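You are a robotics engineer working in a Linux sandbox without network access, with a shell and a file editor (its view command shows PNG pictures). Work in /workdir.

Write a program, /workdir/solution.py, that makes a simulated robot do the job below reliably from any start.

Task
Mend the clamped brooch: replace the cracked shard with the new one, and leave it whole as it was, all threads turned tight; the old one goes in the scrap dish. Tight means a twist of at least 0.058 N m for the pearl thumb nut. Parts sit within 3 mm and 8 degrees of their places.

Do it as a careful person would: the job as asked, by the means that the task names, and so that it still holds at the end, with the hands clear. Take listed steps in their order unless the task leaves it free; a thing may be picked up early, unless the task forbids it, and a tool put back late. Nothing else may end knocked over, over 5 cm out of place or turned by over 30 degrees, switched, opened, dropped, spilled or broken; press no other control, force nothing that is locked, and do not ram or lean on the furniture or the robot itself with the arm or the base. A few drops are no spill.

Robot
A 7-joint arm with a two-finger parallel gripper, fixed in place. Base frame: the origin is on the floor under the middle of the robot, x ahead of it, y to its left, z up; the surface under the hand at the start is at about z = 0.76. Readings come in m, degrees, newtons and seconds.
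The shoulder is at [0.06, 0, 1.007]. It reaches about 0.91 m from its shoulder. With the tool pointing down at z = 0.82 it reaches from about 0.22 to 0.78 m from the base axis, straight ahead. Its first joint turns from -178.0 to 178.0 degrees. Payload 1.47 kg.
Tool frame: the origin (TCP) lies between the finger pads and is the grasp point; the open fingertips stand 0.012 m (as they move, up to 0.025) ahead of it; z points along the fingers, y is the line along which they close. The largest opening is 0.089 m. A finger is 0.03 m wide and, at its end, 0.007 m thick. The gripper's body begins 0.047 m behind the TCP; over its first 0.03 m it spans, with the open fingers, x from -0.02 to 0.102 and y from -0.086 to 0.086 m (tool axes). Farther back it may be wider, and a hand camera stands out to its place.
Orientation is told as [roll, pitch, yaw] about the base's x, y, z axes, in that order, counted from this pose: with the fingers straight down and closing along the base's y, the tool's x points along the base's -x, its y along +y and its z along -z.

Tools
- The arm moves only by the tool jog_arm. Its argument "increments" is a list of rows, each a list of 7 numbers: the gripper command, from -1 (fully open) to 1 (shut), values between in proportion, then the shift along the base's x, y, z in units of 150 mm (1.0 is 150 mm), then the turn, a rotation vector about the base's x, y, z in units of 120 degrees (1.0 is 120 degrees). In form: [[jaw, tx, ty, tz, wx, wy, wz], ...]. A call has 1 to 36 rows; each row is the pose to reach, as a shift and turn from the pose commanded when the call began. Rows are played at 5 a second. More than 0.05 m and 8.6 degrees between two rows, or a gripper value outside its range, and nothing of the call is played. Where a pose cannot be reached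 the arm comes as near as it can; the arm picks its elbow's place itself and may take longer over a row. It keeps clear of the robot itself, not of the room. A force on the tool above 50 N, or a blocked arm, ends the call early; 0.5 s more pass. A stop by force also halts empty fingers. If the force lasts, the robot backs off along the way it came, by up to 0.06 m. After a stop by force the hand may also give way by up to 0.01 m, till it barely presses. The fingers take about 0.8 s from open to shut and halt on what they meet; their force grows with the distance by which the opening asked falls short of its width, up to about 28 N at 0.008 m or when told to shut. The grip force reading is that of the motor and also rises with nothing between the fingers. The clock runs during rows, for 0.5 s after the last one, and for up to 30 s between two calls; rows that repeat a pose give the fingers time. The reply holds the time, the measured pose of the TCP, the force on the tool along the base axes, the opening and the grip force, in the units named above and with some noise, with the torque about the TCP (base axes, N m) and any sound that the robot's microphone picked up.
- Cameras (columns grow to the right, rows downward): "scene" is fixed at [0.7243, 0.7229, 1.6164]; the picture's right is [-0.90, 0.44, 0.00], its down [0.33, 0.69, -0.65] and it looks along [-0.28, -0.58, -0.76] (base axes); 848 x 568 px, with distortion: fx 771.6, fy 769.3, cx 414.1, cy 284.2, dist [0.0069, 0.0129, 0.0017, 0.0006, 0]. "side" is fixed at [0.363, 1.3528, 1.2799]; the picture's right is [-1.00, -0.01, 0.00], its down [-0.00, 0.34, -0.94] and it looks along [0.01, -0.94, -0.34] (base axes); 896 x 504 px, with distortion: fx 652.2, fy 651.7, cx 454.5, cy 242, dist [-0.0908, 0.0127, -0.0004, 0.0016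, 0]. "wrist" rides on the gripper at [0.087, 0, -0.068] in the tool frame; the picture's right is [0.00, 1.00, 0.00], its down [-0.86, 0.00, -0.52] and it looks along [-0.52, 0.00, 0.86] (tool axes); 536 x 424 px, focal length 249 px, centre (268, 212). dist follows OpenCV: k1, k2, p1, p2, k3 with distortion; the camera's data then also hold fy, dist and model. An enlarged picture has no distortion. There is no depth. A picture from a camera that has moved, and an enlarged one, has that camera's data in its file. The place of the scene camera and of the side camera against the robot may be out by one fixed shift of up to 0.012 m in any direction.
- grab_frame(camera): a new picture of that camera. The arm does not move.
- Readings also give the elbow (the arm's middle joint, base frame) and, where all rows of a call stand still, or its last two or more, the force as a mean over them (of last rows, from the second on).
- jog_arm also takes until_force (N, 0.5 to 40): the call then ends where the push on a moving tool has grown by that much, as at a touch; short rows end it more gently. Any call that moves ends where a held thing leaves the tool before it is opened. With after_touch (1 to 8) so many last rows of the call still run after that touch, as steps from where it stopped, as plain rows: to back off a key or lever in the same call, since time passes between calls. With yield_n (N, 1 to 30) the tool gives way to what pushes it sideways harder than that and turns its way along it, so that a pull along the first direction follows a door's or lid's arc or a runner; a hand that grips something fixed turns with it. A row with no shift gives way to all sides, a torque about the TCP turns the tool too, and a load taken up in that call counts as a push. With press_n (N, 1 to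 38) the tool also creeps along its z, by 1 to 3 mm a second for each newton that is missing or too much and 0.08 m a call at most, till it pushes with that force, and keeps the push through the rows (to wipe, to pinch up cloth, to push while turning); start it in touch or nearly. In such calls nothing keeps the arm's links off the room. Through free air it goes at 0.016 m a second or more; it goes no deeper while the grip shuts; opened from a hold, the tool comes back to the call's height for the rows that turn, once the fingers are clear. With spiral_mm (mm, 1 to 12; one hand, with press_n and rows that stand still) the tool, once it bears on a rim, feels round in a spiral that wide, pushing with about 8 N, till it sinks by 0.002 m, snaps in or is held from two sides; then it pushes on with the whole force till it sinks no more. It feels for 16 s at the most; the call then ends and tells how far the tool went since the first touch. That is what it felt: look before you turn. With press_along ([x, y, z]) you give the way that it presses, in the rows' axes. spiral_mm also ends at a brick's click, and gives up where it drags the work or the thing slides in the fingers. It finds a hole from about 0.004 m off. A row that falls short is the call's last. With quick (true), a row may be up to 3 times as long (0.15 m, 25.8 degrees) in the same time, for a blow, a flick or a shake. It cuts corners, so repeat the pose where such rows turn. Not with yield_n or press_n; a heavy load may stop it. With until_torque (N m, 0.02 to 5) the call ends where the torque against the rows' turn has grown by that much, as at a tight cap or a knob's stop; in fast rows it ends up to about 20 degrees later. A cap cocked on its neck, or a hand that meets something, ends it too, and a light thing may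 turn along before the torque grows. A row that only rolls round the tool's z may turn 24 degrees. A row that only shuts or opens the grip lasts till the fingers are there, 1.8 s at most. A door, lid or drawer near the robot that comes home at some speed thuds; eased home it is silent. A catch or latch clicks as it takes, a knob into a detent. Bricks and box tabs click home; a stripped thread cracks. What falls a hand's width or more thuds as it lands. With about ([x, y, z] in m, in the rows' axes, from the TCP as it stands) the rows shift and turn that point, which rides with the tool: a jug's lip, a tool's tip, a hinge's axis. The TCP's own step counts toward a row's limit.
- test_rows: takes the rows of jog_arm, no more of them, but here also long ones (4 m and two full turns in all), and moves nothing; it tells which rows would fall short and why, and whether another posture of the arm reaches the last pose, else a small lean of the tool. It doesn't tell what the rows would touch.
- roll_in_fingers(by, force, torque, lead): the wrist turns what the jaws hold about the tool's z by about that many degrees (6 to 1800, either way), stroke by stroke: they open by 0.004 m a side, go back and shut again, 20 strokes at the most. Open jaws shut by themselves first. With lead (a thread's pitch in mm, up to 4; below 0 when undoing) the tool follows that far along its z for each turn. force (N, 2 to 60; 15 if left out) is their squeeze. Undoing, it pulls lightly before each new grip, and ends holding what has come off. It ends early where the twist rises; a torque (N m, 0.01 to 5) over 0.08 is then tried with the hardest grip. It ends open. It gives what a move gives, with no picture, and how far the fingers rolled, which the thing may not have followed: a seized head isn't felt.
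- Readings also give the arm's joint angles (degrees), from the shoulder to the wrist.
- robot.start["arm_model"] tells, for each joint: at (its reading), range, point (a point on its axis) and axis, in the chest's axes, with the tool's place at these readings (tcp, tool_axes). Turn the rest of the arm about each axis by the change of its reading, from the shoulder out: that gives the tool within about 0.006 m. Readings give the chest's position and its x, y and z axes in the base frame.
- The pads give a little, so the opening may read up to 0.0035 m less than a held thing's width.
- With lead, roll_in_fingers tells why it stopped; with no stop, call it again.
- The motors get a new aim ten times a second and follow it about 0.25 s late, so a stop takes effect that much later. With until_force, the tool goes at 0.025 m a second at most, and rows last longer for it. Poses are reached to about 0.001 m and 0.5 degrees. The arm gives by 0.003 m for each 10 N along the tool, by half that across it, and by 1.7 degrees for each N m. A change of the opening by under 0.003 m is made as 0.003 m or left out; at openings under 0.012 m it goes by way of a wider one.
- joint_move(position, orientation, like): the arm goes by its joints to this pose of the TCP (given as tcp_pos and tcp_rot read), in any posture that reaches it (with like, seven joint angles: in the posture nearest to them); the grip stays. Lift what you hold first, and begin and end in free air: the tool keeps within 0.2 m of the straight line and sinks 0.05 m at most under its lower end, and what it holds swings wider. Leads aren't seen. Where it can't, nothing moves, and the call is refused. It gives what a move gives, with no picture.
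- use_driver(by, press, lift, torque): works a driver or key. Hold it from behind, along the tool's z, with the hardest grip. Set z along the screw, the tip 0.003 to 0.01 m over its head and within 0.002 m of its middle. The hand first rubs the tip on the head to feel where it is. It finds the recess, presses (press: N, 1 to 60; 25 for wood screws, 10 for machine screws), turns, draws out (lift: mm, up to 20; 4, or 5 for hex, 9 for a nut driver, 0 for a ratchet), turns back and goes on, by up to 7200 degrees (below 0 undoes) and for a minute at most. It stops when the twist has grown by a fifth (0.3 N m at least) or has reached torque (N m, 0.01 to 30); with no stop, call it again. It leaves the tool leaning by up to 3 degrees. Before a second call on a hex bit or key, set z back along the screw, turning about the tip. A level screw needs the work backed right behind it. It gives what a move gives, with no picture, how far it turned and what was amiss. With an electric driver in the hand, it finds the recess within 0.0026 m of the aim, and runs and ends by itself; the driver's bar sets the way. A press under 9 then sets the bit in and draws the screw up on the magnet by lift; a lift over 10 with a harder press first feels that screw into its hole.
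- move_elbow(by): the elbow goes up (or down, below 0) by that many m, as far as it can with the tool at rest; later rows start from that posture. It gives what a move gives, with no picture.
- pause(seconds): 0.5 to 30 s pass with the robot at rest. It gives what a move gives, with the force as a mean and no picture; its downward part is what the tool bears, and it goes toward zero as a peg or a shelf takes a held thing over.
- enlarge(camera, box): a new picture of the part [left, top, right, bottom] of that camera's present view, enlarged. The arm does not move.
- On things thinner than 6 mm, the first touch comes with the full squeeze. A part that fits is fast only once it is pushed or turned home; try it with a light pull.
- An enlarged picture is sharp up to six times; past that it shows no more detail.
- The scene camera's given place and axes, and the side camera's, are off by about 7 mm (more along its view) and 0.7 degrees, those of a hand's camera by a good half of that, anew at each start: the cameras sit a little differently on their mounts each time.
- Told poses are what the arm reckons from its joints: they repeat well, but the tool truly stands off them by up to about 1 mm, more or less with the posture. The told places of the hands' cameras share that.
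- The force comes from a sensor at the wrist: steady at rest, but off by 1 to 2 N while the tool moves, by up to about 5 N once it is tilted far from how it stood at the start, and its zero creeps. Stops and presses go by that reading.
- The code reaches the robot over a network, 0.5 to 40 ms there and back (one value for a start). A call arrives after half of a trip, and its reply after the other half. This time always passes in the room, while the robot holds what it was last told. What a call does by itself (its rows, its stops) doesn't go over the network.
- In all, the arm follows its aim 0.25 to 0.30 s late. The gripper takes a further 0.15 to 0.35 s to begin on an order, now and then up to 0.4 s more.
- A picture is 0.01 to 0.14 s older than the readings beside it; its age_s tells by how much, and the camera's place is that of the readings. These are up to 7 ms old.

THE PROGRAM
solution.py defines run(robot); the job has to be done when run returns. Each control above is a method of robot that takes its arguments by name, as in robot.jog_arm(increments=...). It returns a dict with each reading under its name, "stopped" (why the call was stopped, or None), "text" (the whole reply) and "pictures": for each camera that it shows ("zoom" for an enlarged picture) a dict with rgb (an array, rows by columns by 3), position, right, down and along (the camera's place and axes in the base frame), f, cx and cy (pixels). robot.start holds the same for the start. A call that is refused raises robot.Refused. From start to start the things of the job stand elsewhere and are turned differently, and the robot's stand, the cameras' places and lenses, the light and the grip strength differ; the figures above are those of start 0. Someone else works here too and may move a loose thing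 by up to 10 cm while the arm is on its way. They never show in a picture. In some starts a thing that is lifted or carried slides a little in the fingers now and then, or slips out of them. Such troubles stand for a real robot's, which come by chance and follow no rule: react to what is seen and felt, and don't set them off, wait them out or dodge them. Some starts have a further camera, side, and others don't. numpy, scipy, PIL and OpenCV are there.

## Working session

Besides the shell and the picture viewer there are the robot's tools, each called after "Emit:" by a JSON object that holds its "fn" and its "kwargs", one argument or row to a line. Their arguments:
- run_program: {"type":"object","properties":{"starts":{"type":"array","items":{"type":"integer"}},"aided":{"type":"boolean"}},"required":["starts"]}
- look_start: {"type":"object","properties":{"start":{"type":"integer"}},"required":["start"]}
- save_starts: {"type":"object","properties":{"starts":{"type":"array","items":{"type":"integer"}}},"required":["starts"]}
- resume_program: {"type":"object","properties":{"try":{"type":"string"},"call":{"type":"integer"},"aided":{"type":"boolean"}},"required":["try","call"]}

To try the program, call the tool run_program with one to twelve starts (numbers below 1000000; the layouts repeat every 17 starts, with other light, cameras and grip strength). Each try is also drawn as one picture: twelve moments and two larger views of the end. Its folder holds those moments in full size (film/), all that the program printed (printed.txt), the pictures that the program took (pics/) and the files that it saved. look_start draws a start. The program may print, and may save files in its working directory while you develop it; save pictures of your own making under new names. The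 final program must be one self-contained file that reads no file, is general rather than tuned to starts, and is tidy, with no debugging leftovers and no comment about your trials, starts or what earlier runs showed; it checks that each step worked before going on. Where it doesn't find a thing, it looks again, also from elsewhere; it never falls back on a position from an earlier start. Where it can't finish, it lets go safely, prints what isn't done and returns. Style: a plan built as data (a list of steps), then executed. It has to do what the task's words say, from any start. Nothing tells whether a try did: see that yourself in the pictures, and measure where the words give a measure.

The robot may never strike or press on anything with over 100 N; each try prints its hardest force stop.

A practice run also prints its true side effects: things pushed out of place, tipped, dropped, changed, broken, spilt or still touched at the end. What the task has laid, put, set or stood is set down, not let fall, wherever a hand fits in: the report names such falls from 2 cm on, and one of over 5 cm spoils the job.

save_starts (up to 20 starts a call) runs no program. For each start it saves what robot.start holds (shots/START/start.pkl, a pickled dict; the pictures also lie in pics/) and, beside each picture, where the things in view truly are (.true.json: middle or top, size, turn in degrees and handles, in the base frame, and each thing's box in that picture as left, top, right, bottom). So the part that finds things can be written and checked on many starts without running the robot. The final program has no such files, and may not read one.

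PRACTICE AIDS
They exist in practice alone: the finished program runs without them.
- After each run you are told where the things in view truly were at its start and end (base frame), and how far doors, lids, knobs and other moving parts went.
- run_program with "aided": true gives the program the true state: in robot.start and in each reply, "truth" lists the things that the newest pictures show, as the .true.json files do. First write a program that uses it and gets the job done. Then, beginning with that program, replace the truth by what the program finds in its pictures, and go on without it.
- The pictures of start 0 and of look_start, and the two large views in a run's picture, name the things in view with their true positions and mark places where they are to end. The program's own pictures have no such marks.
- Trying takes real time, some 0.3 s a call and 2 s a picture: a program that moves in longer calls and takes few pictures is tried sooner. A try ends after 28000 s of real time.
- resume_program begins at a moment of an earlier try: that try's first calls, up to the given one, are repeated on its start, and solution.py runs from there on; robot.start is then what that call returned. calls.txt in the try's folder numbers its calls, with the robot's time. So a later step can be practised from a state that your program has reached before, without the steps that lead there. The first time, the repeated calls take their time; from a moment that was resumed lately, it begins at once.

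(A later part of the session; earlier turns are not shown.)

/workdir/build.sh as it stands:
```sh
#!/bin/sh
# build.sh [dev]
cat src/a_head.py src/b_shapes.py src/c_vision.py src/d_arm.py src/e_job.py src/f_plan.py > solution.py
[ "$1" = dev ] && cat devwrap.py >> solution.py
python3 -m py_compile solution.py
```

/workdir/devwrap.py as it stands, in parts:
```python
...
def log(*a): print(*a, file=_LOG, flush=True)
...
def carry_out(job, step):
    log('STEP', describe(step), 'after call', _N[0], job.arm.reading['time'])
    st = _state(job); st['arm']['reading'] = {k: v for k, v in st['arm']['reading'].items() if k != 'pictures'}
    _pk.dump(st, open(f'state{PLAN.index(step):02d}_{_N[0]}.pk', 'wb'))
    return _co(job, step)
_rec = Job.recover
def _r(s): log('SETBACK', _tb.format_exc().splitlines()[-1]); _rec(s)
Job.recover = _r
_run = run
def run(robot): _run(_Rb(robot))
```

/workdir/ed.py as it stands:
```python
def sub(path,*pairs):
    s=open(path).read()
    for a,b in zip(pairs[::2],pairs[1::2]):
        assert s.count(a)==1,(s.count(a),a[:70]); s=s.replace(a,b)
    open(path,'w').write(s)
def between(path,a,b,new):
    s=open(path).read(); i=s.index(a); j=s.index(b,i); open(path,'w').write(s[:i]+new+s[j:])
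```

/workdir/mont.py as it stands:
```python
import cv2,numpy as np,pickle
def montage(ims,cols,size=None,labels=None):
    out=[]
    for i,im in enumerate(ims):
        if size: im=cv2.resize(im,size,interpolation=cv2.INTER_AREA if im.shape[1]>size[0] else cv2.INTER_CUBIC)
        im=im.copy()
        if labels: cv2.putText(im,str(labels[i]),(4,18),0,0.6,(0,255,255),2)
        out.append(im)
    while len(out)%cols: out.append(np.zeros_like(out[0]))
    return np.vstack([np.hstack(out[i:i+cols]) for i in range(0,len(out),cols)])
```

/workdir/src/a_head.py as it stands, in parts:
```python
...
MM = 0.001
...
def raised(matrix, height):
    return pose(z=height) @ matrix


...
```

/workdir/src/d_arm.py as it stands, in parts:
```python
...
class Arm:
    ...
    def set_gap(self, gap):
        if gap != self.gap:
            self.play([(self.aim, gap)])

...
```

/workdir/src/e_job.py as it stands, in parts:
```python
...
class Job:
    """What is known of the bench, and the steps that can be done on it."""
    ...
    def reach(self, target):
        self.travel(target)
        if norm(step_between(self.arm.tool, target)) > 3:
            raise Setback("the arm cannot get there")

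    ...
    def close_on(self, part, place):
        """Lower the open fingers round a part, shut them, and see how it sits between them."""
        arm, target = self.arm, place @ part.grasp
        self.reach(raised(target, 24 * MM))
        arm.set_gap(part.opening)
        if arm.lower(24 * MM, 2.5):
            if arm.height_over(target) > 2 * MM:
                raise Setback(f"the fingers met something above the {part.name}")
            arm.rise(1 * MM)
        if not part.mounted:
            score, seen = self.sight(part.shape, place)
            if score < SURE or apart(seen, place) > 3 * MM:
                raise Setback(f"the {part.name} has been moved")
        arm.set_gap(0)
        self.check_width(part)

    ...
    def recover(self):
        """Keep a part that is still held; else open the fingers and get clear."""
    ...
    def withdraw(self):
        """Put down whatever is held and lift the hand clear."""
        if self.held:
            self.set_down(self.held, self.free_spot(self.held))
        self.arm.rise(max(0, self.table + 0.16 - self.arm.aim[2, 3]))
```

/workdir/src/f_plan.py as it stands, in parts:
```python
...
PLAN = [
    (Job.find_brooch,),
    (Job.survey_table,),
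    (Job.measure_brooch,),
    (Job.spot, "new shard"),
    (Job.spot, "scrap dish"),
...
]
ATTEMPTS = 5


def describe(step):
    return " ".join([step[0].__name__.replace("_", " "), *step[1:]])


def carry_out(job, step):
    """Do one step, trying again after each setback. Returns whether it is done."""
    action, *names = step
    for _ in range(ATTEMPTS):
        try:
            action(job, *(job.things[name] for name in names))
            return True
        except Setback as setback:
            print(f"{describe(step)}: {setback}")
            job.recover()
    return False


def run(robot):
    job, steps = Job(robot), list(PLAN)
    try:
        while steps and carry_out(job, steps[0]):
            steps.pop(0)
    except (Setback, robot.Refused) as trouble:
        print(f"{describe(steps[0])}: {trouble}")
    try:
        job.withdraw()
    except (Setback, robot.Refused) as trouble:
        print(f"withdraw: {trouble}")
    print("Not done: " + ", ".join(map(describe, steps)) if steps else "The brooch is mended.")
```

View /workdir/v/a.png

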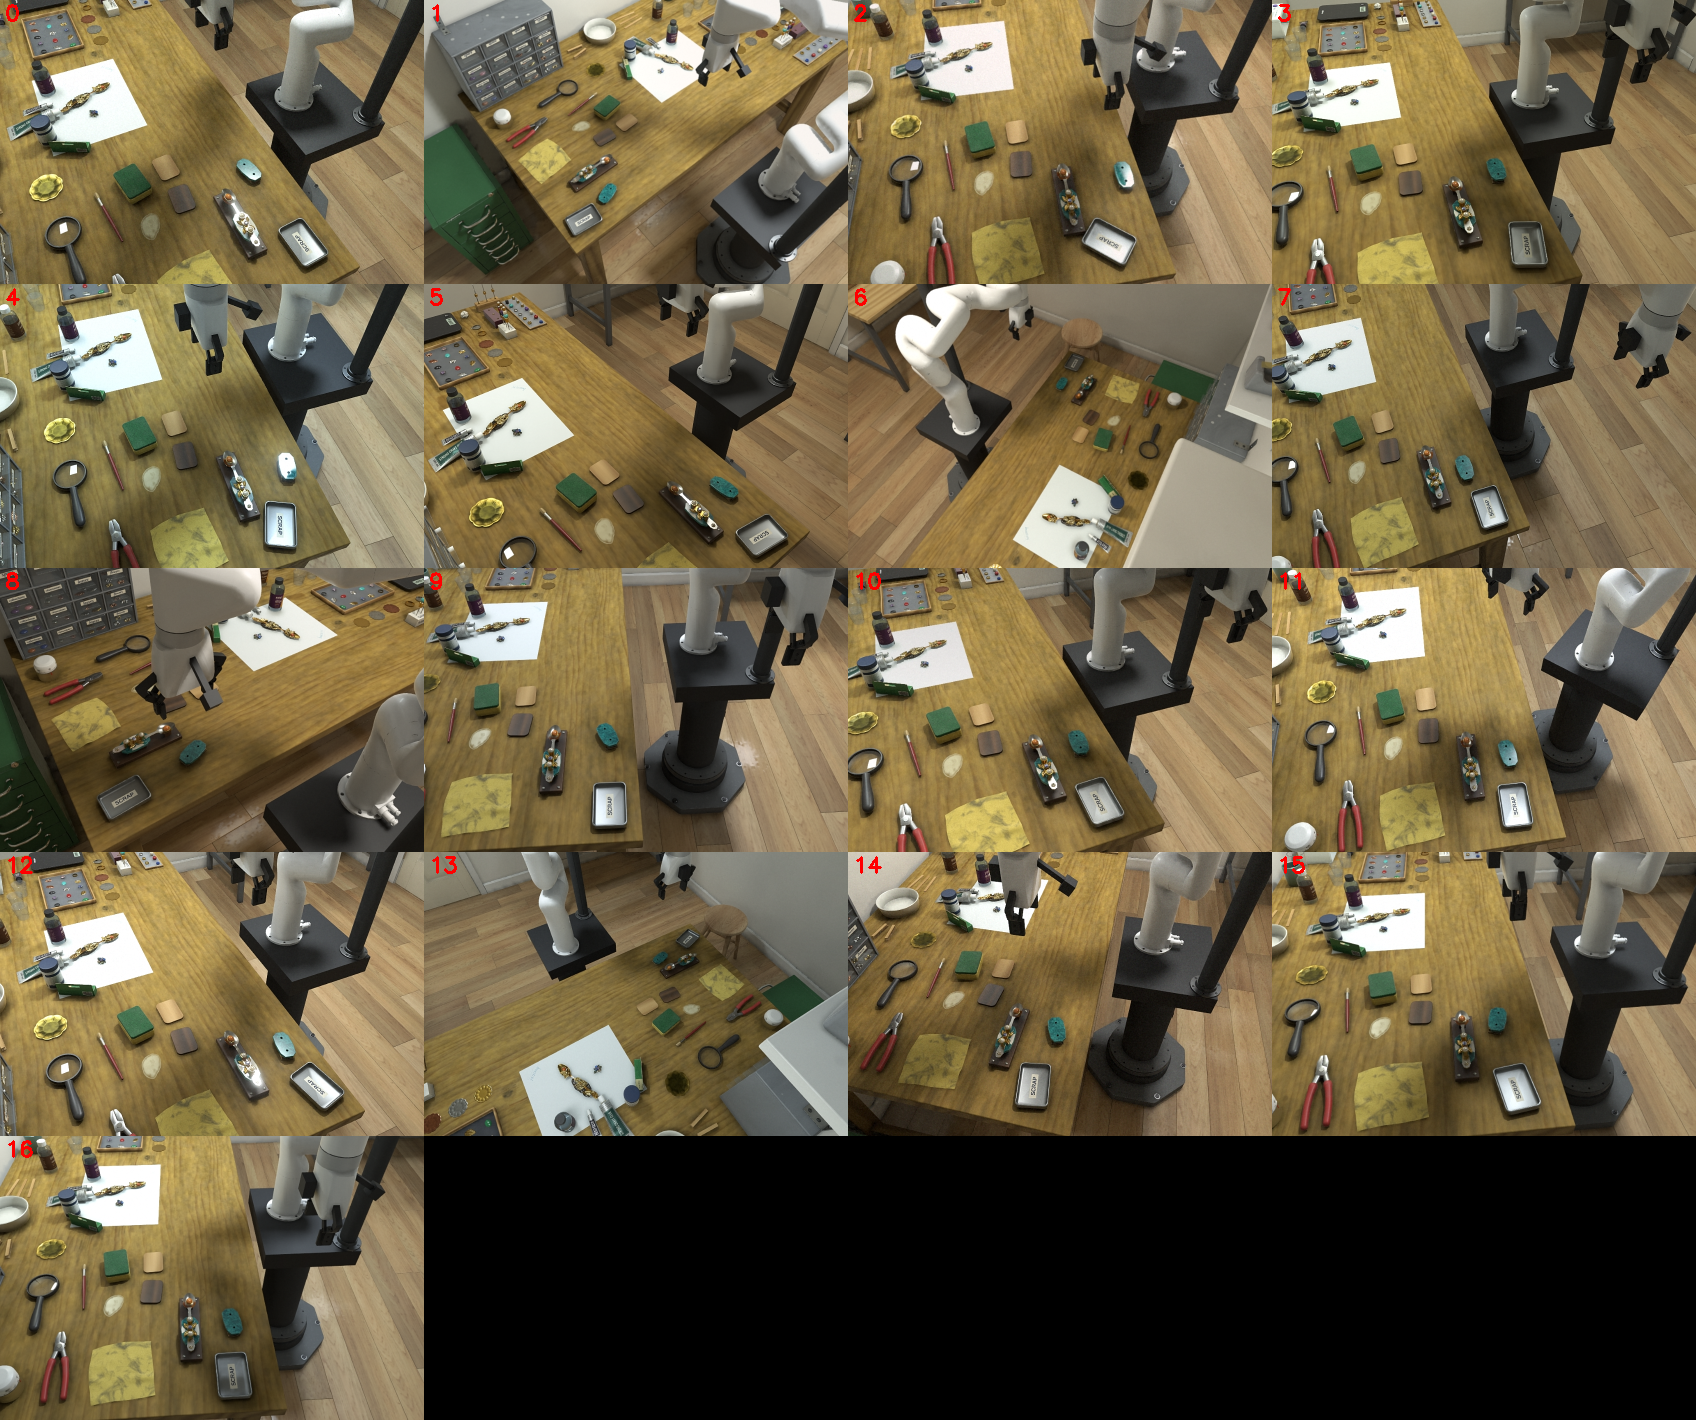

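```bash
cd /workdir && export OMP_NUM_THREADS=1 OPENBLAS_NUM_THREADS=1 && sed -i "s|^exec(open.*|exec(''.join(open(f).read() for f in sorted(glob.glob('src/*.py'))))|" dev.py && rm v/a.png && python3 t10.py 025_start{120,141,145,156}
```

```text
2.100949287414551
2.083273410797119
2.0651662349700928
2.193979024887085
```

View /workdir/v/a.png

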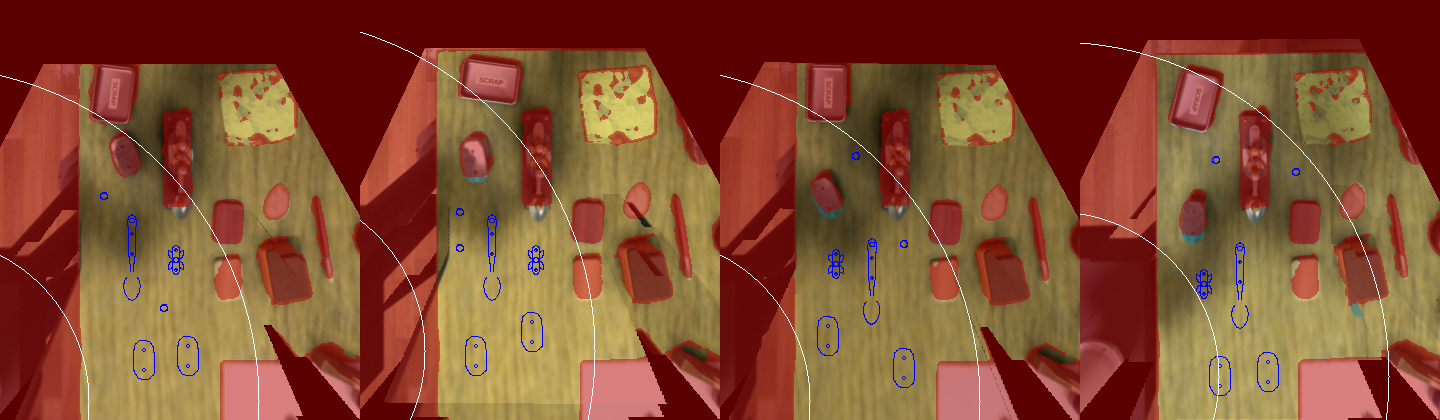

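```bash
cd /workdir && python3 - <<'E'
from ed import *
p='src/e_job.py'
sub(p,'''        self.reach(raised(target, 24 * MM))
        arm.set_gap(part.opening)
''','''        arm.set_gap(part.opening)
        self.reach(raised(target, 24 * MM))
''','''        """Put down whatever is held and lift the hand clear."""
''','''        """Put down whatever is held and lift the hand clear."""
        self.recover()
''')
s=open('src/f_plan.py').read()
s=s[:s.index('def carry_out')]+'''def carry_out(job, step):
    """Do one step, trying again after each setback. Returns whether it is done."""
    action, *names = step
    for attempt in range(ATTEMPTS):
        try:
            if attempt:
                job.recover()
            action(job, *(job.things[name] for name in names))
            return True
        except (Setback, job.arm.robot.Refused) as setback:
            print(f"{describe(step)}: {setback}")
    return False


def run(robot):
    job, steps = Job(robot), list(PLAN)
    try:
        while steps and carry_out(job, steps[0]):
            steps.pop(0)
    finally:
        if not carry_out(job, WITHDRAWAL):
            steps.append(WITHDRAWAL)
        print("Not done: " + ", ".join(map(describe, steps)) if steps else "The brooch is mended.")
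'''
s=s.replace("ATTEMPTS = 5\n","WITHDRAWAL = (Job.withdraw,)\nATTEMPTS = 5\n")
open('src/f_plan.py','w').write(s)
sub('devwrap.py',"f'state{PLAN.index(step):02d}_","f'state{(PLAN + [WITHDRAWAL]).index(step):02d}_",
'''_rec = Job.recover
def _r(s): log('SETBACK', _tb.format_exc().splitlines()[-1]); _rec(s)
Job.recover = _r
''','''_print = print
def print(*a): log('SETBACK', *a); _print(*a)
''')
E
./build.sh dev
```

```text
(no output)
```

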